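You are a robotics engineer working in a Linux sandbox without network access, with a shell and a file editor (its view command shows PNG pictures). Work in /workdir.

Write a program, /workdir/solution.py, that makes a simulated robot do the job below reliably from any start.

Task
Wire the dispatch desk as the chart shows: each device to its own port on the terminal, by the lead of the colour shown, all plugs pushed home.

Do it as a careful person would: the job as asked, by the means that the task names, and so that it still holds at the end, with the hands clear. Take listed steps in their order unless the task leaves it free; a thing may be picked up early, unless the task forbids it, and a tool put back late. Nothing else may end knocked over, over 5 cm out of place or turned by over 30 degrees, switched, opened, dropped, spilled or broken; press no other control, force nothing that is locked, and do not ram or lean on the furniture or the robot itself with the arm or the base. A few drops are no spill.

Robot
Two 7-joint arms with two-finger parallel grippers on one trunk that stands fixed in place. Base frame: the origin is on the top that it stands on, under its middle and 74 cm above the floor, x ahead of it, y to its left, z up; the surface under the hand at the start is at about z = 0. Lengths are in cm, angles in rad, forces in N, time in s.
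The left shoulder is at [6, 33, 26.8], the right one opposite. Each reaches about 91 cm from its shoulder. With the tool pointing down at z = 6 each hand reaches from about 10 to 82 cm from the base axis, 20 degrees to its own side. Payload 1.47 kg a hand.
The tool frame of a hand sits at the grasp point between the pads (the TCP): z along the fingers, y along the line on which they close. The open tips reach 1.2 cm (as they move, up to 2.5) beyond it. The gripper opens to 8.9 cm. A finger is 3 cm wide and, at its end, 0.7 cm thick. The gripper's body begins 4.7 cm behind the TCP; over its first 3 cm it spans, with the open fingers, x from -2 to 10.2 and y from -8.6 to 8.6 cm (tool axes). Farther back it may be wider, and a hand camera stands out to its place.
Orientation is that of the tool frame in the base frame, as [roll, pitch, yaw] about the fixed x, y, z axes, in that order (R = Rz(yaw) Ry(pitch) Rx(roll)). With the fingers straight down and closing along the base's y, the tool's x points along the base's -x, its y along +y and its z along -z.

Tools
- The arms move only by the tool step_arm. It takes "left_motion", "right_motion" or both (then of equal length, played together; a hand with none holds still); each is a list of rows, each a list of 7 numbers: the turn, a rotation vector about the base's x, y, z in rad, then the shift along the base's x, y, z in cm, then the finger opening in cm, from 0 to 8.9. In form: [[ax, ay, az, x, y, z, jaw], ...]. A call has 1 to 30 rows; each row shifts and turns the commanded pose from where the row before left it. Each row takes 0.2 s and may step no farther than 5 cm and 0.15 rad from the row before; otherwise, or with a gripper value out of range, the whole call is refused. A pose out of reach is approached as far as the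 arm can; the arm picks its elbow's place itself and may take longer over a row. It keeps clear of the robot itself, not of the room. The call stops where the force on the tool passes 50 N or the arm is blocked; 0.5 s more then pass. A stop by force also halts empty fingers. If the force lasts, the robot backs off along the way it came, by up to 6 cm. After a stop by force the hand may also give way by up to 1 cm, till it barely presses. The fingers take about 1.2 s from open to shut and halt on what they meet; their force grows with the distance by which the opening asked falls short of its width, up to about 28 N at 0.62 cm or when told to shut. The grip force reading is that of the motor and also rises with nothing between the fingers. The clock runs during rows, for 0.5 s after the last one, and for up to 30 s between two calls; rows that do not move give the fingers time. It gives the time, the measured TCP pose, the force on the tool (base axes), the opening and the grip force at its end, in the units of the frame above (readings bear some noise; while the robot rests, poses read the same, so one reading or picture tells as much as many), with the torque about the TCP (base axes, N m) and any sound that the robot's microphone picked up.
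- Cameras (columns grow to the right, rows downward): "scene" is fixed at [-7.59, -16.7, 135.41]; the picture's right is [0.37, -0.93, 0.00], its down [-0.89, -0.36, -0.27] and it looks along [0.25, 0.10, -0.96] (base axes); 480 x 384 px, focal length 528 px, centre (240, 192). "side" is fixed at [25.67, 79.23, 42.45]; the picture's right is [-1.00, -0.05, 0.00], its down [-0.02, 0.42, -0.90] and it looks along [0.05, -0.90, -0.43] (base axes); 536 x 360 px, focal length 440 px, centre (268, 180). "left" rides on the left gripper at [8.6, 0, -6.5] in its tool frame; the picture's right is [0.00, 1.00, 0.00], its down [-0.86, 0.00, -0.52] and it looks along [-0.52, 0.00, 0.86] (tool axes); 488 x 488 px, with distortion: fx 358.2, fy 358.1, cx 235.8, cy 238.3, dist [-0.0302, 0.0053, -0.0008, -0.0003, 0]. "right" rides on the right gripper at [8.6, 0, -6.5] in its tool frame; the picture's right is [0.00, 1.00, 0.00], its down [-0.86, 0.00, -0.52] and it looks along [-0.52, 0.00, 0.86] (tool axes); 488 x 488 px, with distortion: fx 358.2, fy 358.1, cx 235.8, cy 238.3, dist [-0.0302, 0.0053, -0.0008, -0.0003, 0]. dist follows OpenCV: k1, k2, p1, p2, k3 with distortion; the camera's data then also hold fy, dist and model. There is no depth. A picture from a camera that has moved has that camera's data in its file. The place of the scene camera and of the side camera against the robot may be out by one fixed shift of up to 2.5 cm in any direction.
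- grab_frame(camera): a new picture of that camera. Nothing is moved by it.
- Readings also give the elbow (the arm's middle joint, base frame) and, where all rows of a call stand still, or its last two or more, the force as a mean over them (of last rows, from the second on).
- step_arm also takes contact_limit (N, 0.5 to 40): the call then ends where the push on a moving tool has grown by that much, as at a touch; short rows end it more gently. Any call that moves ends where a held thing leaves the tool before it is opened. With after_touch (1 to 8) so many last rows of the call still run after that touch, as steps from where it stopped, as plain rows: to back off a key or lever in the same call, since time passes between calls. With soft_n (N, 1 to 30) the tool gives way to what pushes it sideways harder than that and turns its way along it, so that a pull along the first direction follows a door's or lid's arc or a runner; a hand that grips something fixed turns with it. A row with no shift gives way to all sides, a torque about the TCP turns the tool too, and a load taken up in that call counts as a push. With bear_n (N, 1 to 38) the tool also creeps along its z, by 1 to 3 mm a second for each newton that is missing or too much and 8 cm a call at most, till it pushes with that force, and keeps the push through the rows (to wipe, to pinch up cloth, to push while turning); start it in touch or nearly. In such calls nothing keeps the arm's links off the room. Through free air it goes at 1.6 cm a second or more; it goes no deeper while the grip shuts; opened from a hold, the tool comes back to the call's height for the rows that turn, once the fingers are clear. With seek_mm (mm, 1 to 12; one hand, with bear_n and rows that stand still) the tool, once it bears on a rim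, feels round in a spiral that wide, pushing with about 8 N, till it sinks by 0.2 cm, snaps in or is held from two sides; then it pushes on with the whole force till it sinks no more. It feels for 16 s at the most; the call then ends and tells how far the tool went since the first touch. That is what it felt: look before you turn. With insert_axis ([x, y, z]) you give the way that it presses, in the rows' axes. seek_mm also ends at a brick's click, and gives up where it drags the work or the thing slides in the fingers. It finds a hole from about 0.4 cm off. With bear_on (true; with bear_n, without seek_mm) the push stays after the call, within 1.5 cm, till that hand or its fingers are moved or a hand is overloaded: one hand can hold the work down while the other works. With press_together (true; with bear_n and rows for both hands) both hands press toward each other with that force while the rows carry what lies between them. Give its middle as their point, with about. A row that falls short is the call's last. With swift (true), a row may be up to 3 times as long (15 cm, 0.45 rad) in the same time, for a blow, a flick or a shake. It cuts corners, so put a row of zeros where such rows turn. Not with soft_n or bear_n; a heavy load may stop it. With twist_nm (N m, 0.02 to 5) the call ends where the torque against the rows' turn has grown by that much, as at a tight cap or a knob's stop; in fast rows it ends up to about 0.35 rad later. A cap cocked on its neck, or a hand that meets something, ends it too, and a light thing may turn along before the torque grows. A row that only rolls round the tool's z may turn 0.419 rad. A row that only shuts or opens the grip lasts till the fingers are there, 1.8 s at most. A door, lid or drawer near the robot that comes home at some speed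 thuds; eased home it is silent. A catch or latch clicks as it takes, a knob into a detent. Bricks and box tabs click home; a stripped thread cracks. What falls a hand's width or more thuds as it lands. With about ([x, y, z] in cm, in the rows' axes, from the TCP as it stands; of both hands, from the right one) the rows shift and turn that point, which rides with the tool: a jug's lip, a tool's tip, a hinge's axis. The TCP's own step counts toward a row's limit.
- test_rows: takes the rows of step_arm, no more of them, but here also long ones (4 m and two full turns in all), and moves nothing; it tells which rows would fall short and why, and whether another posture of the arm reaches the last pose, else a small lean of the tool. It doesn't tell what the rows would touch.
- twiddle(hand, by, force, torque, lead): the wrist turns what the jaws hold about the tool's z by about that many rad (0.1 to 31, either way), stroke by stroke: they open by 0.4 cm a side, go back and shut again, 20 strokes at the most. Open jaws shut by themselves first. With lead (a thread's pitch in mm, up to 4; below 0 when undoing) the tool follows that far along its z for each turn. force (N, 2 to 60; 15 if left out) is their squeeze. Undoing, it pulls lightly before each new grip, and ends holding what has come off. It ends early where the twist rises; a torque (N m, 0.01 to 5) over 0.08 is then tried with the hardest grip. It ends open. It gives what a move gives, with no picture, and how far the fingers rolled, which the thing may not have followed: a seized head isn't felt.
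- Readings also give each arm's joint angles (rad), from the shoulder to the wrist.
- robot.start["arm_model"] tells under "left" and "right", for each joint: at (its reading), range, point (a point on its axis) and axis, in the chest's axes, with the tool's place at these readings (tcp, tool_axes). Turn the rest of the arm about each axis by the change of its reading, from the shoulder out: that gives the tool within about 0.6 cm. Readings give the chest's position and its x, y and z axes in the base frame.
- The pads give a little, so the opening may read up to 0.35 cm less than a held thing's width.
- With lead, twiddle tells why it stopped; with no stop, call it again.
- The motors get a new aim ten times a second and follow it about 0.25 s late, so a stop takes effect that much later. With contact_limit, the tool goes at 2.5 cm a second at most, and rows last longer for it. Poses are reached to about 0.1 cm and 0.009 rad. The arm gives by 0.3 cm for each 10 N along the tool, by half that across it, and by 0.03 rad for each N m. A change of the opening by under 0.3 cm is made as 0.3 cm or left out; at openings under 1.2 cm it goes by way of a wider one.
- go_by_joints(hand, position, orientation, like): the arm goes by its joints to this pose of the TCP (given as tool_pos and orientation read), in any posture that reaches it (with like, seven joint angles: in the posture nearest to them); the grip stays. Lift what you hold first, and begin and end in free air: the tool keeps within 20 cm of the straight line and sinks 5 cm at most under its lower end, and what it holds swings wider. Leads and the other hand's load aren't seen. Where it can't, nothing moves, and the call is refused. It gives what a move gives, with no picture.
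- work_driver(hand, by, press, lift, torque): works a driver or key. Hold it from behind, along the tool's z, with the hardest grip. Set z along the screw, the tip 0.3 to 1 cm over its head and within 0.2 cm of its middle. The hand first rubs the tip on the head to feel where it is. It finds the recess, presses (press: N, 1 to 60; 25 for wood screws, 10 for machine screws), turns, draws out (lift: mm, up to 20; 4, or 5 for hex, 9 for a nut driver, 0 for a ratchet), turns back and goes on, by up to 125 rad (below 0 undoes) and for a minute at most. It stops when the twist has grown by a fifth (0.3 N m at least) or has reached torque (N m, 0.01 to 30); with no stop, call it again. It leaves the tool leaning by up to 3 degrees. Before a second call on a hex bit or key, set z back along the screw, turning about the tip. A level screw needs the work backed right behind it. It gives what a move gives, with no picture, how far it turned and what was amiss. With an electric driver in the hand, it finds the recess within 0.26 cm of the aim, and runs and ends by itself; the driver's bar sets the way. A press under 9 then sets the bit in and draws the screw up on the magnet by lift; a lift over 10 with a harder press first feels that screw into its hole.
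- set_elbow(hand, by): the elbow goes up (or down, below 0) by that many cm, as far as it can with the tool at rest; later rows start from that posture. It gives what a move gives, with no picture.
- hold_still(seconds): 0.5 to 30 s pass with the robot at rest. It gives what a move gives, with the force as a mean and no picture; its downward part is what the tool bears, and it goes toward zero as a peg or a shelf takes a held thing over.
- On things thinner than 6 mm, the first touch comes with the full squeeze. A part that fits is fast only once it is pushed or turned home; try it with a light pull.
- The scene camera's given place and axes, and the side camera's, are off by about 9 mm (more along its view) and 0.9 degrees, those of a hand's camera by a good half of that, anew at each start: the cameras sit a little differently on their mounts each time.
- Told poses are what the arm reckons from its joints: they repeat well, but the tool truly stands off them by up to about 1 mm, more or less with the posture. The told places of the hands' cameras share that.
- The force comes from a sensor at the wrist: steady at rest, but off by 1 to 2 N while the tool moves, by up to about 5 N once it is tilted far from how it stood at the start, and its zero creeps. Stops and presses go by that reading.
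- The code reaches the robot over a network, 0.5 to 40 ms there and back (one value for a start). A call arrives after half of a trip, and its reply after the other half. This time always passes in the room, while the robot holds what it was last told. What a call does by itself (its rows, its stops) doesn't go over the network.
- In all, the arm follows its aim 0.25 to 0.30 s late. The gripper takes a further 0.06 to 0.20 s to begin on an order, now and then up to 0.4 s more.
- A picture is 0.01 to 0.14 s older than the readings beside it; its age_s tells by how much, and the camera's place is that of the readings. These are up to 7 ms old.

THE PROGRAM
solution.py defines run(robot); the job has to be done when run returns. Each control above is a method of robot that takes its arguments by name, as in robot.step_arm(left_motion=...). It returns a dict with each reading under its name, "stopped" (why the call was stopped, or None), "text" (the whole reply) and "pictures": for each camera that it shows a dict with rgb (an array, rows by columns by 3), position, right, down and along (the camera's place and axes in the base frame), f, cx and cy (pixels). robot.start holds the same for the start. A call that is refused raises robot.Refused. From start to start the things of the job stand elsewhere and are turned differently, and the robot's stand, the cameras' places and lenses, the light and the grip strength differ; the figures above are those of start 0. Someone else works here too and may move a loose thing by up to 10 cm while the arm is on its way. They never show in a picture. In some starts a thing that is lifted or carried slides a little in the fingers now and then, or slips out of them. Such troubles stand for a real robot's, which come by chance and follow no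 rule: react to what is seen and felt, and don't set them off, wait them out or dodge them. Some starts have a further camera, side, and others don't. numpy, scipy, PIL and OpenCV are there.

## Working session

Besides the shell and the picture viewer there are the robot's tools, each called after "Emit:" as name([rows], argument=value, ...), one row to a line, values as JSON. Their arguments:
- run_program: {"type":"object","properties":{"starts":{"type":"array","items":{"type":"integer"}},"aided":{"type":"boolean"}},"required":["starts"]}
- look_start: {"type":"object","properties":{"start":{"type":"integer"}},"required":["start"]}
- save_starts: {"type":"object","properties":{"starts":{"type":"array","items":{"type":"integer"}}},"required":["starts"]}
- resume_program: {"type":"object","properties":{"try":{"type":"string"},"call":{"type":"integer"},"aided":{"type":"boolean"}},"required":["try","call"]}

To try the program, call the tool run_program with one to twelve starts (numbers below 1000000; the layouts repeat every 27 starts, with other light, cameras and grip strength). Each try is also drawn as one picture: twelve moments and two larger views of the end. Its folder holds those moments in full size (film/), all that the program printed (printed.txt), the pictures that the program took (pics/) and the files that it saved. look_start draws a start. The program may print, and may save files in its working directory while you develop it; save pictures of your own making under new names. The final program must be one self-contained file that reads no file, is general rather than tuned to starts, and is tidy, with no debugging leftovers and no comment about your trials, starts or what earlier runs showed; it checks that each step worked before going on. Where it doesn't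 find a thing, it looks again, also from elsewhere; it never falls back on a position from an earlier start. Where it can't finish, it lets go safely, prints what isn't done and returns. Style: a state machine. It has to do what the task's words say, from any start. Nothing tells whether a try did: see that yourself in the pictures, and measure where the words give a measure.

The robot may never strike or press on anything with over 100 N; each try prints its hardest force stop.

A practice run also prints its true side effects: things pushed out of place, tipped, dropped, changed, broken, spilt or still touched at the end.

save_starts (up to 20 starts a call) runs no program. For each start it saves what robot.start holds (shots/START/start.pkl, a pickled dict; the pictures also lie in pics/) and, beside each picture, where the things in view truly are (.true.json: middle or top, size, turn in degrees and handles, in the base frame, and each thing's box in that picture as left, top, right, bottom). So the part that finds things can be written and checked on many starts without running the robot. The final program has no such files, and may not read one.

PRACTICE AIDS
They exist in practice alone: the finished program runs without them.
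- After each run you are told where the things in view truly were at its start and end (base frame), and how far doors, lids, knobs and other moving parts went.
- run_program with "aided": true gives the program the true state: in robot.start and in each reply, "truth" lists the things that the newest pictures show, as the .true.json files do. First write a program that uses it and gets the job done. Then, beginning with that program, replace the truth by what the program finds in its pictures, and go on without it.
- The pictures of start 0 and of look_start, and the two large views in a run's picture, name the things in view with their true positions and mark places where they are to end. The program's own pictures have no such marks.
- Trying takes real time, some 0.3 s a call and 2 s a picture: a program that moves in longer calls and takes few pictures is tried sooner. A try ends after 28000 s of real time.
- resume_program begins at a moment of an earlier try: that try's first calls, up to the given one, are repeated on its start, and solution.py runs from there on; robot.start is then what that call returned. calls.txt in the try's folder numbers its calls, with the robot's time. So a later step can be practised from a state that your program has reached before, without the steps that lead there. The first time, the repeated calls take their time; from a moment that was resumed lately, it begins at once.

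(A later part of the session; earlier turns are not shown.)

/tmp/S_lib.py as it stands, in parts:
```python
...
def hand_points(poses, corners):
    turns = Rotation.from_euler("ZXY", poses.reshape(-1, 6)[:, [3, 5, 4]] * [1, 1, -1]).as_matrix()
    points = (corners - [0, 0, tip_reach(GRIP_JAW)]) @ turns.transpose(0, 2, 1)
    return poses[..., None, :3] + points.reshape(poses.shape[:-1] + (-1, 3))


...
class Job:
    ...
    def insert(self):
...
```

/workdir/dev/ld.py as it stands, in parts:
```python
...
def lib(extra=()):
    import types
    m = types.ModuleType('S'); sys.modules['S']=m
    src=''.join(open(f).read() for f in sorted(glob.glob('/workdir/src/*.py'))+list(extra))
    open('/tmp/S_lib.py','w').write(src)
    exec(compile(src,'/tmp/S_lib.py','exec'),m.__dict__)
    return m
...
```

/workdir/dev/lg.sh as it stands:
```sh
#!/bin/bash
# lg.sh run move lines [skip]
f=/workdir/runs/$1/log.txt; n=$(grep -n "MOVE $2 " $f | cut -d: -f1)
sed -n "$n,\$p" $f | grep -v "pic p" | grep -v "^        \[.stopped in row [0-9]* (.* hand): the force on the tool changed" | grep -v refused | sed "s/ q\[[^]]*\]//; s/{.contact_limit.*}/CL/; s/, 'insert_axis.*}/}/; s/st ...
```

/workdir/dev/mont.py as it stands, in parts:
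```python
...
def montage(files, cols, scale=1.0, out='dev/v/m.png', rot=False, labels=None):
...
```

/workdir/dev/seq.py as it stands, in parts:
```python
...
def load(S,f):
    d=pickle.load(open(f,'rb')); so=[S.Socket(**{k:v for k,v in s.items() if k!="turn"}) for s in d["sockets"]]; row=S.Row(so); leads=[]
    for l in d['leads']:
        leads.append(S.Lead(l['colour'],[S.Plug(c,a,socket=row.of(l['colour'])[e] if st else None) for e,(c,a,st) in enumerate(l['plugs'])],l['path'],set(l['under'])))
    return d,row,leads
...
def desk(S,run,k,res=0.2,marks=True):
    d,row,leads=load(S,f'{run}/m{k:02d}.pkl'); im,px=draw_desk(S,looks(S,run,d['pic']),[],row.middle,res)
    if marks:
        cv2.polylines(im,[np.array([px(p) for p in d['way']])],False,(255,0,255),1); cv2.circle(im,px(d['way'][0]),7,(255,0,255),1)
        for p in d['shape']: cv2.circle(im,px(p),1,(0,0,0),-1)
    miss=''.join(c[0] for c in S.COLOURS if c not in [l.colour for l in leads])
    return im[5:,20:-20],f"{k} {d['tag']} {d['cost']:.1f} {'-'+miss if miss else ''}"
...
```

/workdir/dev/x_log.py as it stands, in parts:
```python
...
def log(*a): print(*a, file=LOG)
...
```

```bash
cd /workdir && grep -h "go_by_joints[lr] \[2[12]\.[0-9]*, -\?5[12]" runs/02*/log.txt | grep -o "go_by_joints[lr]\|q\[[^]]*\]" | paste - - | awk '{print $1,$2,$3,$4}' | sort | uniq -c | sort -rn | head -20
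python3 - <<'E'
import sys; sys.path.insert(0,'/workdir/dev')
from data import *
S=lib()
C=np.vstack([S.HAND_CORNERS,[[0,8.6,6.0],[0,-8.6,6.0],[0,5.2,0],[0,-5.2,0]]])
p=S.hand_points(np.r_[17.76,20.44,15.09,np.radians([-98.2,-1.1,-15.8])][None],C)[0]
for c,q in zip(C,p):
    if q[0]<19: print(c,q.round(1),round(np.hypot(q[0]-6,q[1]-33),1))
E
sed -n 440,447p runs/021_start23/log.txt | cut -c1-150; ls runs/022_start26/film
```

```text
    252 go_by_jointsl q[-0.3, -0.8, -0.3,
    206 go_by_jointsr q[-0.3, -0.8, -0.3,
[1.6 2.  0. ] [18.8 18.7 12.2] 19.2
[-1.6 -2.   0. ] [15.5 22.4 13.4] 14.2
[ 1.6 -2.   0. ] [15.  19.3 13.3] 16.4
[-0.8  -2.75  0.8 ] [14.8 21.7 14.4] 14.4
[ 0.8  -2.75  0.8 ] [14.6 20.1 14.3] 15.5
[-1.7 -3.4  3.8] [15.2 22.5 17.4] 13.9
[ 1.7 -3.4  3.8] [14.7 19.1 17.4] 16.3
[-2.  -6.3  6.8] [13.2 23.  21.1] 12.3
[ 2.  -6.3  6.8] [12.6 19.1 21. ] 15.4
[-3.7 -3.   9.5] [17.4 24.1 22.8] 14.4
[ 3.7 -3.   9.5] [16.3 16.8 22.7] 19.2
[-2.  -6.3  9.5] [14.  22.9 23.7] 12.9
[ 2.  -6.3  9.5] [13.4 18.9 23.6] 15.9
[ 5.8 -2.  11.5] [17.4 14.5 24.3] 21.8
[-11.  -4.  15.] [18.9 31.1 28.5] 13.1
[ 5.8 -4.  15. ] [16.5 14.5 28.2] 21.2
[-5. -5. 22.] [19.  24.9 35.4] 15.3
[ 5. -5. 22.] [17.5 15.  35.3] 21.3
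[ 0.  -8.6  6. ] [10.5 21.4 20.9] 12.4
[ 0.  -5.2  0. ] [12.2 21.3 14.2] 13.2
   #299 [438.8] r [24.98, -50.57, 27.02] h-57.7 l-20.1 r0.2 F[0.0, -0.6, -0.3] w8.88 q[0.3, -0.8, -0.8, 2.3, -0.3, 1.7, -2.4]   (3s)
   pic p086_left_look
   pic p087_right_look
   leads [('red', 36.9, [0, 1], '', [0.96, 0.95]), ('yellow', 39.5, [0, 1], '', [0.99, 0.86]), ('green', 37.1, [1], {'blue'}, [1.0, 0.85]), ('blue', 4
== plan
   #302 [445.0] go_by_jointsl [22.0, 51.98, 38.01] h70.1 l0.0 r0.1 F[-0.3, 0.2, -0.9] w8.88 q[-0.3, -0.8, -0.3, 2.2, -0.2, 1.7, -2.5] {'hand': 'left',
   #303 [447.8] go_by_jointsr [17.47, 10.67, 25.02] h-69.6 l0.1 r-15.8 F[0.1, -0.1, -0.5] w8.88 q[1.1, 0.1, 0.1, 1.9, 0.2, 1.4, -0.8] {'hand': 'right'
   MOVE 11 bpR16 cost -1.31 way [[17.0, 10.0, -70.0], [17.0, 20.0, -98.0]] style {'roll': -0.28, 'floor': 0.1} lift 2.0 clock 447.8 real 1282 call 304
00_0s.png
01_50s.png
02_106s.png
03_158s.png
04_256s.png
05_401s.png
06_616s.png
07_809s.png
08_1013s.png
09_1187s.png
10_1461s.png
11_1778s.png
```

```bash
cd /workdir && W=190 bash dev/lg.sh 022_start47 13 95 | grep -v "^== \|stops so far" | cut -c1-190
```

```text
MOVE 13 wIL cost -0.94 way [[22.0, -8.0, 93.0], [26.0, -8.0, 93.0], [26.0, -8.0, 56.0], [34.0, -16.0, 0.0]]
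#393 [724.2] l [21.96, -9.1, 10.12] h93.0 l12.1 r-0.2 F[-0.9, 0.2, -0.1] w2.56 
fit white q1.00 [21.85 -8.09  1.07] d [-0.06  0.09 -0.14] [0.75 5.23 0.99]
#395 [728.5] l [21.89, -9.26, 3.07] h94.1 l12.1 r-0.2 F[-0.6, 0.4, -0.1] w2.56 CL
#396 [729.8] l [21.89, -9.26, 3.07] h94.1 l12.1 r-0.2 F[-0.7, 0.4, 0.0] w1.73 
#397 [730.8] l [21.89, -9.26, 3.07] h94.1 l12.1 r-0.2 F[-0.7, 0.1, 0.1] w1.73 
#398 [732.0] l [21.87, -9.25, 3.7] h94.1 l12.1 r-0.2 F[-0.9, 0.5, 0.3] w1.73 
#399 [738.6] l [27.89, -11.01, 8.09] h36.2 l12.1 r0.2 F[-0.7, 0.5, -0.4] w1.73 CL
#400 [741.7] l [32.35, -15.47, 8.07] h-0.0 l12.0 r0.3 F[-0.5, 0.5, -0.6] w1.73 CL
#401 [743.7] l [32.09, -15.5, 5.49] h-0.0 l17.2 r-0.2 F[-0.6, 0.6, -0.1] w1.73 CL
fit white q0.76 [ 33.33 -15.52   3.41] d [-0.1  -0.   -0.17] [-0.   -5.16  0.  ]
#403 [745.9] l [35.12, -15.5, 5.72] h-0.0 l12.1 r0.0 F[-0.9, 0.4, -0.4] w1.73 CL
#404 [758.7] l [36.05, -15.41, 6.16] h-1.2 l2.9 r-2.1 F[-1.6, 0.5, -0.6] w1.67 {'bear_n': 25, 'seek_mm': 5} STOP5 it sank and bears again, or is held from two sides; the commanded pose is no
#405 [763.6] l [36.16, -15.48, 6.19] h-1.8 l1.2 r-0.9 F[-0.8, 0.1, -1.3] w1.73 CL STOP22 touch
#406 [765.1] l [36.16, -15.48, 6.18] h-1.8 l1.2 r-0.9 F[-0.6, 0.3, -0.6] w2.39 
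#407 [765.9] l [36.16, -15.48, 6.19] h-1.8 l1.2 r-0.9 F[-0.6, 0.3, -0.8] w2.39 
#408 [767.7] l [36.16, -15.4, 13.2] h-1.8 l1.2 r-0.9 F[-0.8, 0.5, -0.6] w2.39 
#409 [768.9] l [36.12, -15.47, 25.11] h-1.8 l1.2 r-0.9 F[-0.6, 0.4, -0.9] w2.39 
#410 [771.7] go_by_jointsl [22.11, 52.0, 37.99] h69.9 l0.1 r0.1 F[-0.8, 0.4, -0.5] w2.39 {'hand': 'left', 'position': [22.0, 52.0, 38.0], 'like': [np.float64(-0.870903457075653), -0.2, 0.0, 
#411 [774.5] go_by_jointsr [35.01, -15.51, 25.05] h-0.0 l-0.1 r0.0 F[0.6, -0.4, -0.5] w8.87 {'hand': 'right', 'position': [35.052140073031154, -15.553292939106276, 25.0], 'like': [np.float64
#412 [775.7] r [35.02, -15.59, 16.03] h-0.0 l-0.1 r0.0 F[0.5, -0.2, -0.2] w6.48 
fit white q1.00 [ 37.15 -15.48   3.61] d [-0.4   0.07  0.11] [-0.35  0.56 -1.17]
#414 [777.0] r [35.42, -15.53, 11.89] h-0.1 l12.0 r0.1 F[0.5, -0.2, -0.4] w2.39 
#415 [780.9] r [35.44, -15.58, 4.89] h-0.1 l11.9 r0.1 F[0.6, 0.0, -0.2] w2.39 CL
#416 [782.1] r [35.43, -15.56, 4.9] h-0.1 l12.0 r0.1 F[0.0, 0.7, 0.0] w1.73 
#417 [783.1] r [35.43, -15.56, 4.9] h-0.1 l11.9 r0.1 F[-0.1, 0.9, 0.0] w1.73 
#418 [788.1] r [36.0, -15.58, 4.36] h1.0 l9.8 r-0.7 F[2.3, -0.2, -0.3] w1.67 CL STOP22 touch
#419 [789.6] r [35.97, -15.58, 4.35] h1.0 l9.8 r-0.7 F[0.6, 0.0, -0.3] w2.36 
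#420 [790.4] r [35.97, -15.58, 4.35] h1.0 l9.8 r-0.7 F[0.7, 0.0, -0.3] w2.36 
#421 [792.2] r [35.93, -15.61, 11.37] h1.0 l9.8 r-0.7 F[0.6, 0.1, -0.6] w2.36 
#422 [793.7] r [35.94, -15.6, 25.1] h1.1 l9.8 r-0.6 F[0.4, -0.1, -0.5] w2.36 
#423 [794.6] go_by_jointsr [35.02, -15.57, 25.04] h0.1 l0.1 r-0.0 F[0.7, -0.2, -0.4] w2.36 {'hand': 'right', 'position': [35.052140073031154, -15.553292939106276, 25.0], 'like': [np.float64(
#424 [796.0] r [35.03, -15.57, 16.0] h0.1 l0.2 r-0.0 F[0.5, -0.1, -0.3] w6.48 
fit white q1.00 [ 37.09 -15.61   3.57] d [-0.46 -0.05  0.06] [0.08 0.38 0.96]
#426 [797.2] r [33.31, -15.58, 11.83] h-0.1 l12.0 r-0.1 F[0.5, -0.3, -0.4] w2.43 
#427 [801.2] r [33.28, -15.56, 4.86] h-0.1 l12.0 r-0.1 F[0.4, 0.1, -0.3] w2.43 CL
#428 [802.6] r [33.29, -15.55, 4.85] h-0.1 l12.0 r-0.1 F[0.8, 0.0, -0.3] w0.72 
#429 [803.6] r [33.29, -15.55, 4.86] h-0.1 l12.0 r-0.1 F[0.8, 0.0, -0.3] w0.72 
#430 [809.0] r [33.87, -15.76, 3.99] h1.0 l9.7 r-1.1 F[-0.4, 0.1, 1.2] w0.84 CL STOP25 touch
#431 [810.2] r [33.87, -15.76, 3.99] h1.0 l9.7 r-1.1 F[0.6, 0.0, -0.4] w2.36 
#432 [811.0] r [33.87, -15.76, 3.99] h1.0 l9.7 r-1.1 F[0.6, -0.1, -0.5] w2.36 
#433 [812.7] r [33.83, -15.8, 10.95] h1.0 l9.7 r-1.1 F[0.6, -0.1, -0.6] w2.36 
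#434 [814.3] r [33.85, -15.81, 24.98] h1.0 l9.7 r-1.1 F[0.6, 0.1, -0.6] w2.36 
#435 [815.2] go_by_jointsr [35.07, -15.53, 24.99] h-0.1 l-0.0 r-0.2 F[0.6, 0.1, -0.4] w2.36 {'hand': 'right', 'position': [35.052140073031154, -15.553292939106276, 25.0], 'like': [np.float64
#436 [816.4] r [35.08, -15.59, 16.01] h-0.1 l-0.0 r-0.2 F[0.7, -0.1, -0.3] w6.52 
```

```bash
cd /workdir && grep -n "#40[3-6] \|#41[7-8] \|#430 \|#44[0-3] " -A1 runs/022_start47/log.txt | sed "s/ q\[[^]]*\]//" | cut -c1-520 | grep -v "^--" | head -24; grep -n "leads \[" runs/022_start47/log.txt | sed -n 13,16p | cut -c1-300
```

```text
774:   #403 [745.9] l [35.12, -15.5, 5.72] h-0.0 l12.1 r0.0 F[-0.9, 0.4, -0.4] w1.73 {'contact_limit': 6}  (10s)
775-        ['stops so far: 2, the hardest at 50 N']
776:   #404 [758.7] l [36.05, -15.41, 6.16] h-1.2 l2.9 r-2.1 F[-1.6, 0.5, -0.6] w1.67 {'bear_n': 25, 'seek_mm': 5, 'insert_axis': [1, 0, 0]} stopped in row 5 (left hand): it sank and bears again, or is held from two sides; the commanded pose is now the measured one (57s)
777-        ['the left tool went since the first touch: [0.75, 0.16, 0.54]', 'stops so far: 2, the hardest at 50 N', 'stopped in row 5 (left hand): it sank and bears again, or is held from two sides; the commanded pose is now the measured one']
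778:   #405 [763.6] l [36.16, -15.48, 6.19] h-1.8 l1.2 r-0.9 F[-0.8, 0.1, -1.3] w1.73 {'contact_limit': 38.0} stopped in row 22 (left hand): the force on the tool changed by as much as was asked; the commanded pose now lies on the row's line, as far along as the tool got (18s)
779-        ['stops so far: 2, the hardest at 50 N', "stopped in row 22 (left hand): the force on the tool changed by as much as was asked; the commanded pose now lies on the row's line, as far along as the tool got"]
781:   #406 [765.1] l [36.16, -15.48, 6.18] h-1.8 l1.2 r-0.9 F[-0.6, 0.3, -0.6] w2.39   (5s)
782-        ['stops so far: 2, the hardest at 50 N']
805:   #417 [783.1] r [35.43, -15.56, 4.9] h-0.1 l11.9 r0.1 F[-0.1, 0.9, 0.0] w1.73   (2s)
806-        ['stops so far: 2, the hardest at 50 N']
807:   #418 [788.1] r [36.0, -15.58, 4.36] h1.0 l9.8 r-0.7 F[2.3, -0.2, -0.3] w1.67 {'contact_limit': 38.0} stopped in row 22 (right hand): the force on the tool changed by as much as was asked; the commanded pose now lies on the row's line, as far along as the tool got (20s)
808-        ['stops so far: 2, the hardest at 50 N', "stopped in row 22 (right hand): the force on the tool changed by as much as was asked; the commanded pose now lies on the row's line, as far along as the tool got"]
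833:   #430 [809.0] r [33.87, -15.76, 3.99] h1.0 l9.7 r-1.1 F[-0.4, 0.1, 1.2] w0.84 {'contact_limit': 38.0} stopped in row 25 (right hand): the force on the tool changed by as much as was asked; the commanded pose now lies on the row's line, as far along as the tool got (30s)
834-        ['stops so far: 2, the hardest at 50 N', "stopped in row 25 (right hand): the force on the tool changed by as much as was asked; the commanded pose now lies on the row's line, as far along as the tool got"]
855:   #440 [822.8] r [35.26, -15.55, 4.87] h-0.3 l12.0 r0.3 F[0.4, 0.8, -0.2] w1.73   (5s)
856-        ['stops so far: 2, the hardest at 50 N']
857:   #441 [823.8] r [35.26, -15.55, 4.87] h-0.3 l12.0 r0.3 F[0.3, 0.8, -0.3] w1.73   (4s)
858-        ['stops so far: 2, the hardest at 50 N']
859:   #442 [829.3] r [36.02, -15.59, 4.11] h1.3 l9.5 r-0.7 F[2.2, 0.2, -0.5] w1.67 {'contact_limit': 38.0} stopped in row 25 (right hand): the force on the tool changed by as much as was asked; the commanded pose now lies on the row's line, as far along as the tool got (37s)
860-        ['stops so far: 2, the hardest at 50 N', "stopped in row 25 (right hand): the force on the tool changed by as much as was asked; the commanded pose now lies on the row's line, as far along as the tool got"]
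861:   #443 [830.5] r [35.95, -15.59, 4.19] h1.3 l9.5 r-0.7 F[0.5, -0.1, -0.5] w2.39   (7s)
862-        ['stops so far: 2, the hardest at 50 N']
742:   leads [('red', 36.8, [], '', [1.0, 1.0]), ('yellow', 39.5, [0, 1], '', [0.88, 0.85]), ('green', 36.9, [], '', [1.0, 1.0]), ('blue', 47.8, [], {'green'}, [1.0, 1.0]), ('white', 39.9, [0], '', [0.86, 1.0])]
902:   leads [('red', 36.8, [], {'white'}, [1.0, 1.0]), ('yellow', 39.5, [0, 1], '', [0.73, 0.86]), ('green', 36.9, [], '', [1.0, 1.0]), ('blue', 47.8, [], {'green'}, [1.0, 1.0]), ('white', 41.0, [], '', [1.0, 1.0])]
971:   leads [('red', 36.7, [], {'white'}, [1.0, 1.0]), ('yellow', 39.8, [0], '', [0.76, 1.0]), ('green', 36.9, [], '', [1.0, 1.0]), ('blue', 47.8, [], {'green'}, [1.0, 1.0]), ('white', 40.9, [], '', [1.0, 1.0])]
1027:   leads [('red', 36.8, [], {'yellow'}, [1.0, 1.0]), ('yellow', 39.8, [0], '', [0.85, 1.0]), ('green', 36.9, [], '', [1.0, 1.0]), ('blue', 47.9, [], {'green'}, [1.0, 1.0]), ('white', 41.0, [], {'yellow'}, [1.0, 1.0])]
```

```bash
cd /workdir && python3 - <<'E'
import re,glob
# all seeks: outcome, and change of lean during seek
import collections
rows=[]
for f in sorted(glob.glob('runs/0[12]*/log.txt')):
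    if f.split('/')[1][:3] not in ('014','021','022'): continue
    L=open(f).read().split('\n'); tag=''; prev=None
    for i,l in enumerate(L):
        m=re.search(r'MOVE (\d+) (\S+)',l)
        if m: tag=m.group(2); mv=m.group(1)
        m=re.search(r'\] ([lr]) \[([^\]]*)\] h(\S+) l(\S+) r(\S+) F\[([^\]]*)\] w(\S+)',l)
        if m:
            cur=(eval(m.group(2)),float(m.group(3)),float(m.group(4)),float(m.group(5)))
            if 'seek_mm' in l:
                t=L[i+1]; snap='snap' in t
                nxt=' '.join(L[i+2:i+4]); 
                rows.append((f.split('/')[1],mv,tag,round(cur[0][0]-prev[0][0],2),round(cur[0][1]-prev[0][1],2),round(cur[0][2]-prev[0][2],2),round(cur[1]-prev[1],1),round(cur[2]-prev[2],1),round(cur[3]-prev[3],1),'SNAP' if snap else 'push-snap' if 'snap' in nxt else '-', 'sank' if 'it sank' in l+t else 'no'))
            prev=cur
c=collections.Counter((r[2][0],r[9]) for r in rows); print(sorted(c.items()))
for r in rows:
    if r[9]!='SNAP': print(*r)
E
```

```text
[(('b', '-'), 3), (('b', 'SNAP'), 25), (('b', 'push-snap'), 22), (('g', '-'), 5), (('g', 'SNAP'), 21), (('g', 'push-snap'), 23), (('r', '-'), 2), (('r', 'SNAP'), 28), (('r', 'push-snap'), 17), (('w', '-'), 16), (('w', 'SNAP'), 38), (('w', 'push-snap'), 13), (('y', '-'), 4), (('y', 'SNAP'), 33), (('y', 'push-snap'), 12)]
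014_start13 1 wIL 1.08 -0.03 0.18 2.5 -2.7 -1.9 push-snap no
014_start13 4 wIR 0.1 0.52 -0.04 0.4 -1.3 -0.1 - no
014_start13 4 wIR 0.74 -0.04 0.73 0.0 -3.5 -0.2 push-snap sank
014_start13 7 bIR 1.41 -0.24 0.28 1.0 -5.7 0.3 push-snap sank
014_start13 12 gIL 0.97 0.13 0.55 -1.0 -8.9 0.2 push-snap sank
014_start13 13 gIR 1.32 -0.22 0.37 0.9 -5.7 0.2 push-snap sank
014_start13 18 yIL 1.61 -0.01 0.28 1.0 -4.8 0.9 push-snap sank
014_start14 4 wIR 1.72 -0.03 0.75 0.8 -8.6 0.4 push-snap sank
014_start14 11 gIL 0.91 -0.12 0.19 0.8 -4.2 0.1 push-snap sank
014_start15 19 gIR 1.1 0.06 0.54 0.4 -9.0 -0.5 push-snap sank
014_start16 11 gIR 1.43 0.05 0.41 1.9 -8.7 -0.3 push-snap sank
014_start16 12 rIR 1.11 0.02 0.55 1.8 -9.0 0.5 push-snap sank
014_start17 6 bIR 1.19 0.07 0.48 -0.1 -8.9 -0.1 push-snap sank
014_start17 8 gIL 0.95 0.42 -0.28 -0.5 -9.2 0.4 - no
014_start17 9 gIR 0.84 -0.03 -0.32 0.3 -0.3 -4.2 - no
014_start17 10 gIL 0.6 -0.37 -1.32 -0.1 -0.4 -1.4 - no
014_start17 10 gIL 0.53 -0.69 -0.31 0.0 -0.7 3.1 - no
014_start30 5 gIL 1.02 -0.01 0.51 -0.1 -9.6 -0.2 push-snap sank
014_start30 6 yIL 1.23 0.07 0.18 0.3 -2.9 1.2 push-snap sank
014_start30 13 rIL 0.65 -0.72 -0.89 -0.5 -0.2 1.9 - no
014_start30 19 wIR 0.59 0.05 0.6 -0.2 -0.7 0.8 - no
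014_start36 2 wIL 0.42 0.47 -0.27 -4.0 4.6 -4.9 - no
014_start36 6 bIL 0.65 -0.04 0.41 0.4 -6.4 -0.4 push-snap sank
014_start36 7 rIL 0.94 0.01 0.45 -0.9 -9.0 -0.1 push-snap sank
014_start36 13 bIR 1.25 0.01 0.26 0.6 -9.0 0.1 push-snap sank
014_start38 6 wIR 0.65 -0.17 0.27 0.4 -0.9 0.1 - no
014_start38 8 wIR 0.68 -0.2 0.39 0.2 -0.7 0.0 - no
014_start38 8 wIR 0.56 -0.09 0.43 0.3 -0.9 0.0 - no
014_start38 8 wIR 0.48 0.0 0.35 0.4 -0.9 0.0 - no
014_start38 11 gIL 0.96 -0.11 0.44 1.6 -8.9 0.4 push-snap sank
014_start38 20 bIL 0.97 0.09 0.03 -1.6 -2.7 0.8 push-snap sank
014_start38 21 bIR 1.03 -0.01 0.48 0.1 -9.3 -1.4 push-snap sank
021_start18 3 wIR 0.83 -0.02 0.65 0.7 -9.8 0.4 push-snap sank
021_start18 5 wIL 0.63 -0.08 0.95 0.4 -3.5 1.2 - sank
021_start18 5 wIL 0.66 -0.05 0.94 0.3 -3.8 1.8 - sank
021_start18 5 wIL 0.63 -0.06 0.93 0.2 -3.3 1.2 - sank
021_start18 10 yIR 0.12 0.03 0.58 0.5 -0.2 -0.1 - no
021_start18 10 yIR 0.0 0.09 0.47 0.5 -0.4 1.3 - no
021_start18 10 yIR 1.08 0.08 0.9 0.7 -1.9 1.2 push-snap sank
021_start18 11 yIL 0.34 -0.07 0.79 0.1 -0.2 0.1 - no
021_start18 11 yIL 0.9 -0.03 0.91 1.1 -2.7 1.2 push-snap sank
021_start18 13 wIL 0.82 -0.05 1.2 0.8 -8.4 2.1 - sank
021_start18 13 wIL 0.82 -0.09 1.29 0.1 -8.3 1.8 - sank
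021_start18 13 wIL 0.57 -0.1 0.93 -0.2 -1.8 2.0 - sank
021_start18 14 wIR 0.79 -0.03 0.74 1.1 -5.9 -0.2 push-snap sank
021_start18 15 bIL 0.03 0.25 0.5 0.5 -0.7 1.5 - no
021_start19 6 wIR 1.24 -0.1 0.43 0.0 -9.6 -0.6 push-snap sank
021_start19 12 bIR 1.24 -0.03 0.37 0.8 -8.6 -0.1 push-snap sank
021_start19 13 rIL 1.02 0.2 0.27 -3.1 -7.0 -0.3 push-snap sank
021_start19 15 gIR 1.03 -0.04 0.51 -0.2 -9.2 -0.2 push-snap sank
021_start19 17 yIL 1.71 0.14 0.1 0.5 -7.1 0.7 push-snap sank
021_start20 3 bIL 1.25 0.15 0.45 -2.4 -8.4 -0.3 push-snap sank
021_start20 4 wIL 1.08 0.13 0.41 -2.1 -8.7 2.1 push-snap sank
021_start20 6 bIL 1.12 0.05 0.45 -0.3 -9.1 0.0 push-snap sank
021_start20 7 rIR 1.18 0.22 0.48 -1.1 -9.1 -0.3 push-snap sank
021_start21 13 bIR 0.86 -0.01 0.47 0.3 -8.5 -0.6 push-snap sank
021_start21 15 yIL 1.61 -0.11 0.23 -0.5 -5.1 0.5 push-snap sank
021_start21 17 rIR 1.35 0.0 0.29 1.5 -6.5 0.6 push-snap sank
021_start21 19 gIL 1.05 0.12 0.48 -0.4 -9.3 -0.2 push-snap sank
021_start22 8 bIR 0.97 -0.08 -0.02 0.2 -3.6 -0.1 push-snap sank
021_start22 9 bIL 1.13 -0.08 0.55 0.2 -8.9 -0.3 - no
021_start22 9 bIL 1.18 0.11 0.44 -2.0 -8.8 -0.1 push-snap sank
021_start22 15 gIR 0.98 -0.03 0.42 0.0 -9.1 -0.2 - sank
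021_start23 13 gIL 1.22 0.06 0.37 -1.0 -8.7 0.4 push-snap sank
021_start23 17 bIL 1.33 -0.16 0.33 0.1 -9.3 0.6 push-snap sank
021_start23 20 bIR 1.4 -0.1 0.11 1.1 -6.1 -0.7 push-snap sank
021_start23 25 wIR 1.08 0.0 0.38 0.6 -9.0 -0.5 push-snap sank
021_start23 26 yIR 1.39 0.14 0.31 -0.1 -9.3 1.6 - no
021_start24 3 bIR 1.07 0.1 0.56 0.0 -9.1 -0.2 push-snap sank
021_start24 8 rIL 1.17 -0.05 0.43 -0.2 -8.9 0.5 push-snap sank
021_start24 9 gIL 1.2 -0.01 0.48 1.5 -9.3 0.3 push-snap sank
021_start24 10 gIR 1.17 0.0 0.38 0.2 -8.9 -0.4 push-snap sank
021_start24 12 yIL 1.54 0.03 0.09 -0.2 -2.4 0.0 push-snap sank
021_start25 16 gIL 1.25 -0.01 0.44 -0.9 -9.2 -0.3 push-snap sank
021_start25 18 wIL 0.95 -0.19 0.08 2.5 -2.4 -1.5 - no
022_start26 7 bIL 1.34 0.07 0.44 -0.9 -9.1 0.1 push-snap sank
022_start26 15 gIR 1.45 0.17 0.28 0.1 -9.3 -0.1 push-snap sank
022_start26 18 rIL 1.15 0.07 0.52 -2.1 -9.3 0.4 - sank
022_start26 19 yIR 1.48 -0.04 0.03 -0.3 -3.2 -0.1 push-snap sank
022_start28 10 gIL 1.22 0.17 0.36 -2.5 -9.0 -0.4 push-snap sank
022_start28 15 wIR 1.25 0.11 0.38 0.1 -9.2 -0.6 - sank
022_start28 16 wIR 1.1 0.02 0.04 0.5 -5.4 0.6 push-snap sank
022_start28 20 rIL 1.37 0.1 0.39 -1.9 -8.7 -0.4 push-snap sank
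022_start29 13 gIR 0.85 -0.18 0.07 0.6 -3.1 -0.6 push-snap sank
022_start29 15 yIL 1.62 -0.02 0.2 0.0 -2.1 0.5 push-snap sank
022_start31 6 rIR 1.13 0.05 0.56 0.1 -9.0 0.1 push-snap sank
022_start31 8 gIL 1.19 -0.05 0.45 -0.7 -9.3 0.1 push-snap sank
022_start31 20 bIL 1.16 0.08 0.29 -0.5 -3.6 0.1 push-snap sank
022_start32 4 bIR 1.15 -0.07 0.42 1.7 -8.9 0.3 push-snap sank
022_start32 5 wIL 1.04 -0.08 0.36 -0.3 -9.1 1.8 push-snap sank
022_start32 11 yIL 1.3 0.15 0.11 -2.1 -4.0 0.3 push-snap sank
022_start32 15 rIL 1.13 0.23 0.35 -2.1 -8.6 -0.3 push-snap sank
022_start32 17 gIR 1.18 -0.16 0.51 -0.7 -8.7 0.3 push-snap sank
022_start33 6 wIR 0.91 0.02 0.49 0.6 -9.1 -1.8 push-snap sank
022_start33 13 rIR 1.35 -0.03 0.21 1.8 -6.1 0.5 push-snap sank
022_start33 14 bIL 1.44 0.15 0.31 -1.9 -6.9 0.2 push-snap sank
022_start33 16 rIL 1.24 0.18 0.43 -2.5 -8.9 -0.1 push-snap sank
022_start33 19 yIL 1.47 -0.06 0.19 0.0 -4.6 0.2 push-snap sank
022_start33 25 gIL 1.01 -0.06 0.34 -1.0 -5.5 -1.1 push-snap sank
022_start33 26 gIR 1.02 -0.12 0.45 0.0 -8.3 -0.5 push-snap sank
022_start45 2 wIR 1.16 0.08 0.5 -0.1 -9.4 0.1 push-snap sank
022_start45 8 rIR 0.94 0.21 0.52 -1.2 -9.0 -0.4 push-snap sank
022_start45 12 rIL 1.21 -0.12 0.29 1.8 -8.8 0.1 push-snap sank
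022_start45 15 bIL 1.6 -0.15 0.37 -0.1 -9.2 0.7 - sank
022_start47 4 bIL 1.14 -0.13 0.44 1.5 -9.0 0.3 push-snap sank
022_start47 7 rIR 1.17 -0.04 0.41 1.9 -9.2 0.2 push-snap sank
022_start47 10 gIL 0.88 0.15 0.49 -1.1 -8.7 -0.2 push-snap sank
022_start47 13 wIL 0.93 0.09 0.44 -1.2 -9.2 -2.1 - sank
022_start49 3 wIL 1.14 -0.13 0.29 -0.3 -8.4 2.1 push-snap sank
022_start49 11 yIL 1.64 0.1 0.13 -0.1 -6.0 0.6 push-snap sank
022_start49 13 bIL 0.94 -0.11 0.19 -0.4 -5.6 -1.0 push-snap sank
022_start49 14 rIL 0.95 0.05 0.45 -0.2 -9.6 0.3 push-snap sank
022_start49 16 gIL 1.3 0.07 0.31 0.3 -8.9 -0.2 push-snap sank
022_start50 5 gIL 1.22 0.1 0.48 0.4 -9.4 0.1 push-snap sank
022_start50 9 rIR 1.35 0.08 0.39 1.3 -9.0 0.0 push-snap sank
022_start50 10 rIL 1.16 0.04 0.43 0.3 -9.2 0.3 push-snap sank
022_start50 14 bIR 0.98 0.1 0.55 -0.1 -9.4 -0.3 push-snap sank
```

```bash
cd /workdir && python3 dev/seq.py 022_start45 1 18 3 0.28
```

```text
(no output)
```

View /workdir/dev/v/m.png

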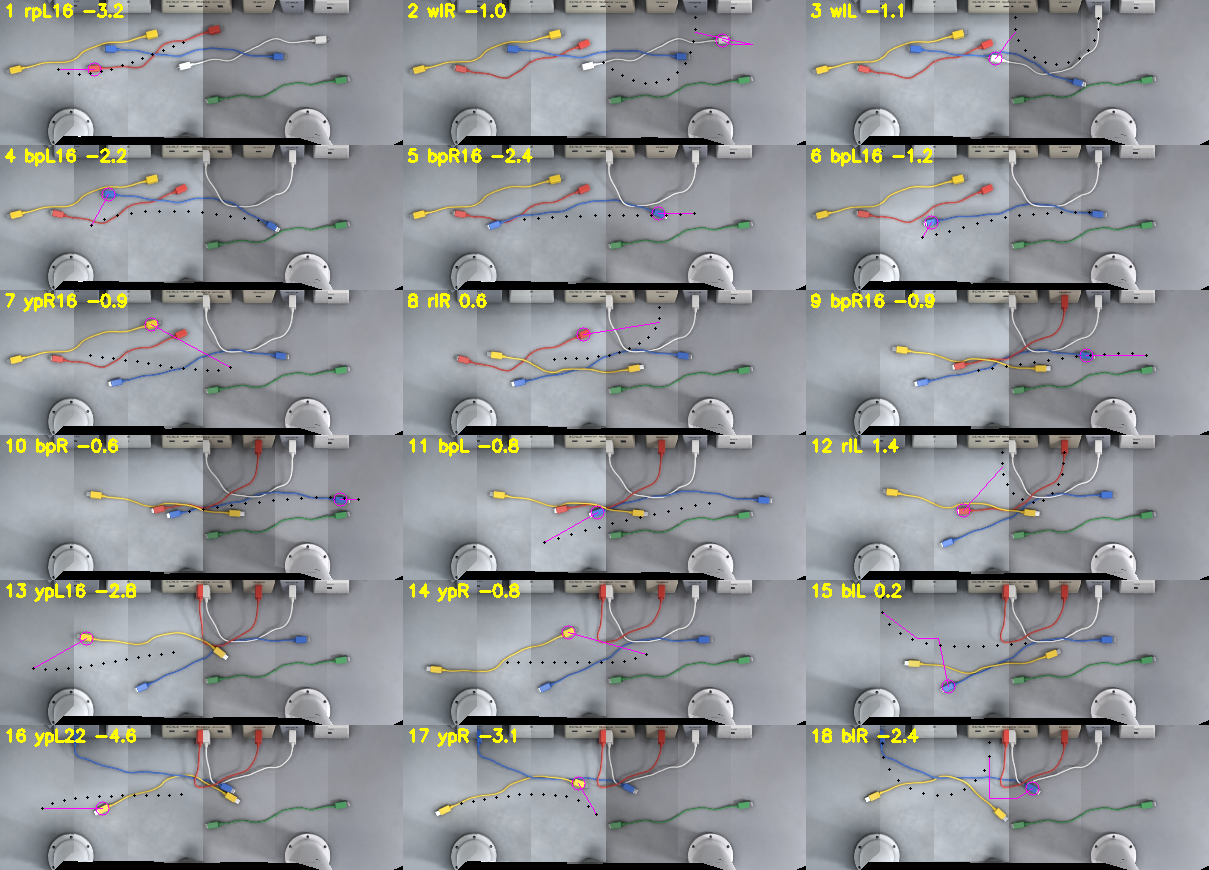

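```bash
cd /workdir && python3 dev/seq.py 022_start45 18 33 3 0.28
```

```text
(no output)
```

View /workdir/dev/v/m.png

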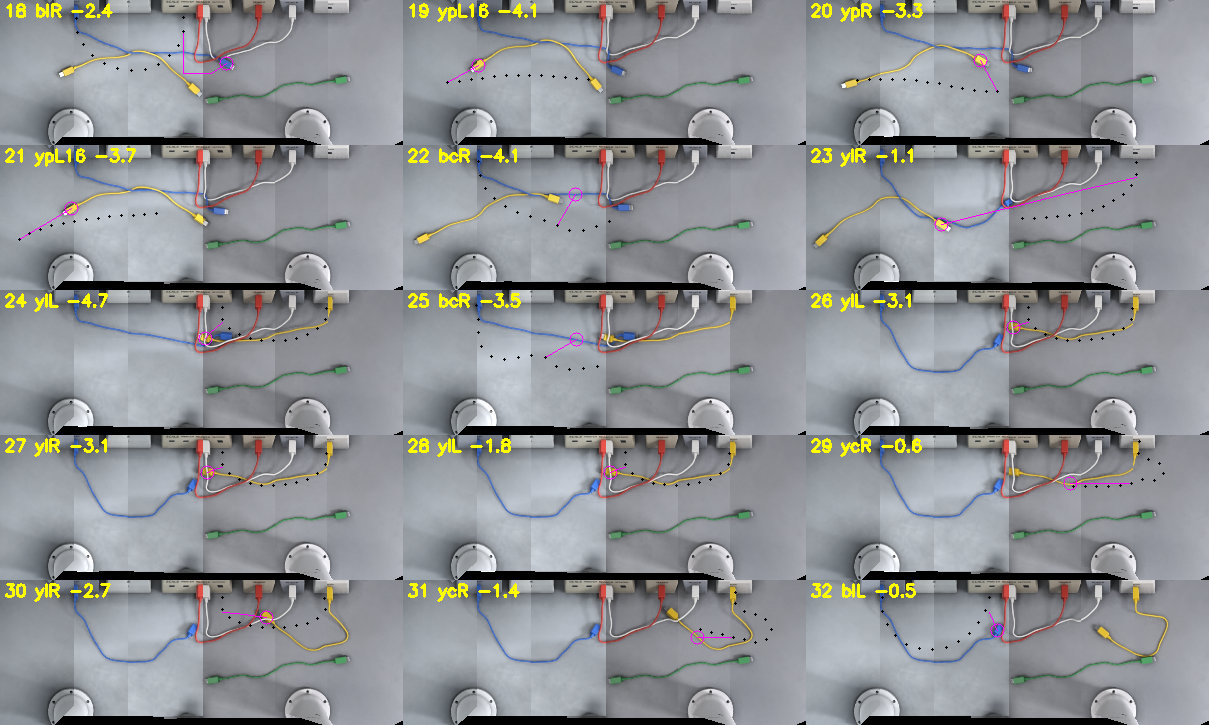

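```bash
cd /workdir && cat > dev/burials.py <<'E'
"""burials.py PREFIX...: for each lead the moves spent, and whether it lay under a seated lead (x of the crossing)"""
import sys,glob,pickle,numpy as np
from scipy.spatial import cKDTree
res=[]
for pre in sys.argv[1:]:
  for run in sorted(glob.glob(f'/workdir/runs/{pre}*')):
    ms=[pickle.load(open(f,'rb')) for f in sorted(glob.glob(run+'/m[0-9][0-9].pkl'))]
    line=[]
    for c in ('red','yellow','green','blue','white'):
        n=sum(m['colour']==c for m in ms); first=None; after=0
        for k,m in enumerate(ms):
            L={l['colour']:l for l in m['leads']}
            if c in L and not all(p[2] for p in L[c]['plugs']) and first is None:
                for o in L[c]['under']:
                    if o in L and any(p[2] for p in L[o]['plugs']):
                        d=cKDTree(L[o]['path'][:,:2]).query(L[c]['path'][:,:2])[0]; x=L[c]['path'][d<0.6,0]
                        if len(x): first=(k,o[0],round(x.max()))
            if first and m['colour']==c: after+=1
        res.append((n,first,after)); line.append(f"{c[0]}{n}"+(f"[under {first[1]} x{first[2]} +{after}]" if first else ''))
    print(run.split('/')[-1],len(ms),' '.join(line))
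b=[r for r in res if r[1]]; print('buried',len(b),'mean moves',np.mean([r[0] for r in b]),'free',len(res)-len(b),np.mean([r[0] for r in res if not r[1]]))
E
python3 dev/burials.py 014 021 022
```

```text
014_start13 18 r2[under b x27 +2] y8[under b x33 +8] g3[under w x22 +3] b3[under w x33 +3] w2
014_start14 13 r5[under b x27 +5] y2[under w x26 +1] g2 b2[under r x26 +1] w2[under y x23 +1]
014_start15 21 r3[under g x27 +1] y6[under g x22 +4] g4[under w x22 +4] b2 w6[under r x23 +1]
014_start16 26 r3 y3[under w x28 +2] g3 b12[under w x30 +11] w5[under r x24 +1]
014_start17 28 r5[under y x23 +4] y2 g16[under w x34 +15] b2 w3
014_start30 25 r7[under y x29 +7] y2 g2 b7[under g x35 +7] w7[under r x24 +7]
014_start36 13 r3 y4[under b x27 +2] g2 b2[under w x33 +2] w2[under r x29 +1]
014_start38 21 r2 y2 g4[under w x24 +3] b7[under r x34 +5] w6[under r x30 +5]
021_start18 17 r2[under w x26 +1] y4 g0 b4[under w x28 +4] w7[under y x25 +3]
021_start19 17 r3 y2 g3[under r x16 +2] b6[under r x22 +5] w3[under r x23 +1]
021_start20 19 r3 y3 g8 b3 w2
021_start21 20 r4[under b x25 +3] y2[under b x21 +2] g6[under w x19 +3] b4 w4[under b x15 +1]
021_start22 27 r11[under b x25 +11] y7[under b x23 +6] g2 b5 w2
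021_start23 27 r1[under b x26 +0] y6[under b x28 +6] g4 b12[under g x29 +11] w4
021_start24 12 r3 y2[under g x23 +2] g2[under r x17 +2] b2 w3
021_start25 22 r3[under g x22 +2] y2 g3 b9[under y x35 +3] w5
022_start26 37 r7 y20 g3 b3 w4
022_start28 20 r5 y3 g4 b2 w6[under g x26 +5]
022_start29 13 r3 y2 g3[under r x22 +3] b2 w3
022_start31 20 r2 y3[under g x22 +2] g2 b11[under w x33 +11] w2
022_start32 16 r7[under b x35 +7] y2[under b x25 +2] g3 b2 w2
022_start33 25 r3 y2 g5 b13[under w x31 +12] w2
022_start45 32 r3 y16[under r x26 +15] g0 b11[under w x27 +11] w2
022_start47 33 r3 y20 g3 b3 w4[under r x25 +3]
022_start49 17 r4 y3 g2 b6[under y x24 +4] w2
022_start50 16 r3 y2[under r x24 +2] g3 b5[under g x27 +4] w3
buried 58 mean moves 5.448275862068965 free 72 3.3194444444444446
```

```bash
cd /workdir && cat > dev/multi.py <<'E'
"""multi.py cols res RUN:first-last ...: desk pictures from several runs"""
import sys; sys.path.insert(0,'/workdir/dev')
from seq import *
S=lib(); ims=[];labs=[]
for a in sys.argv[3:]:
    run,r=a.split(':'); f,l=map(int,r.split('-'))
    for k in range(f,l+1):
        if os.path.exists(f'/workdir/runs/{run}/m{k:02d}.pkl'):
            i,t=desk(S,'/workdir/runs/'+run,k,float(sys.argv[2])); ims.append(i.copy()); labs.append(run[-2:]+':'+t)
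montage(ims,int(sys.argv[1]),1.0,'/workdir/dev/v/m.png',labels=labs)
E
python3 dev/multi.py 3 0.28 022_start31:1-6 022_start32:1-6 022_start33:1-9
```

```text
(no output)
```

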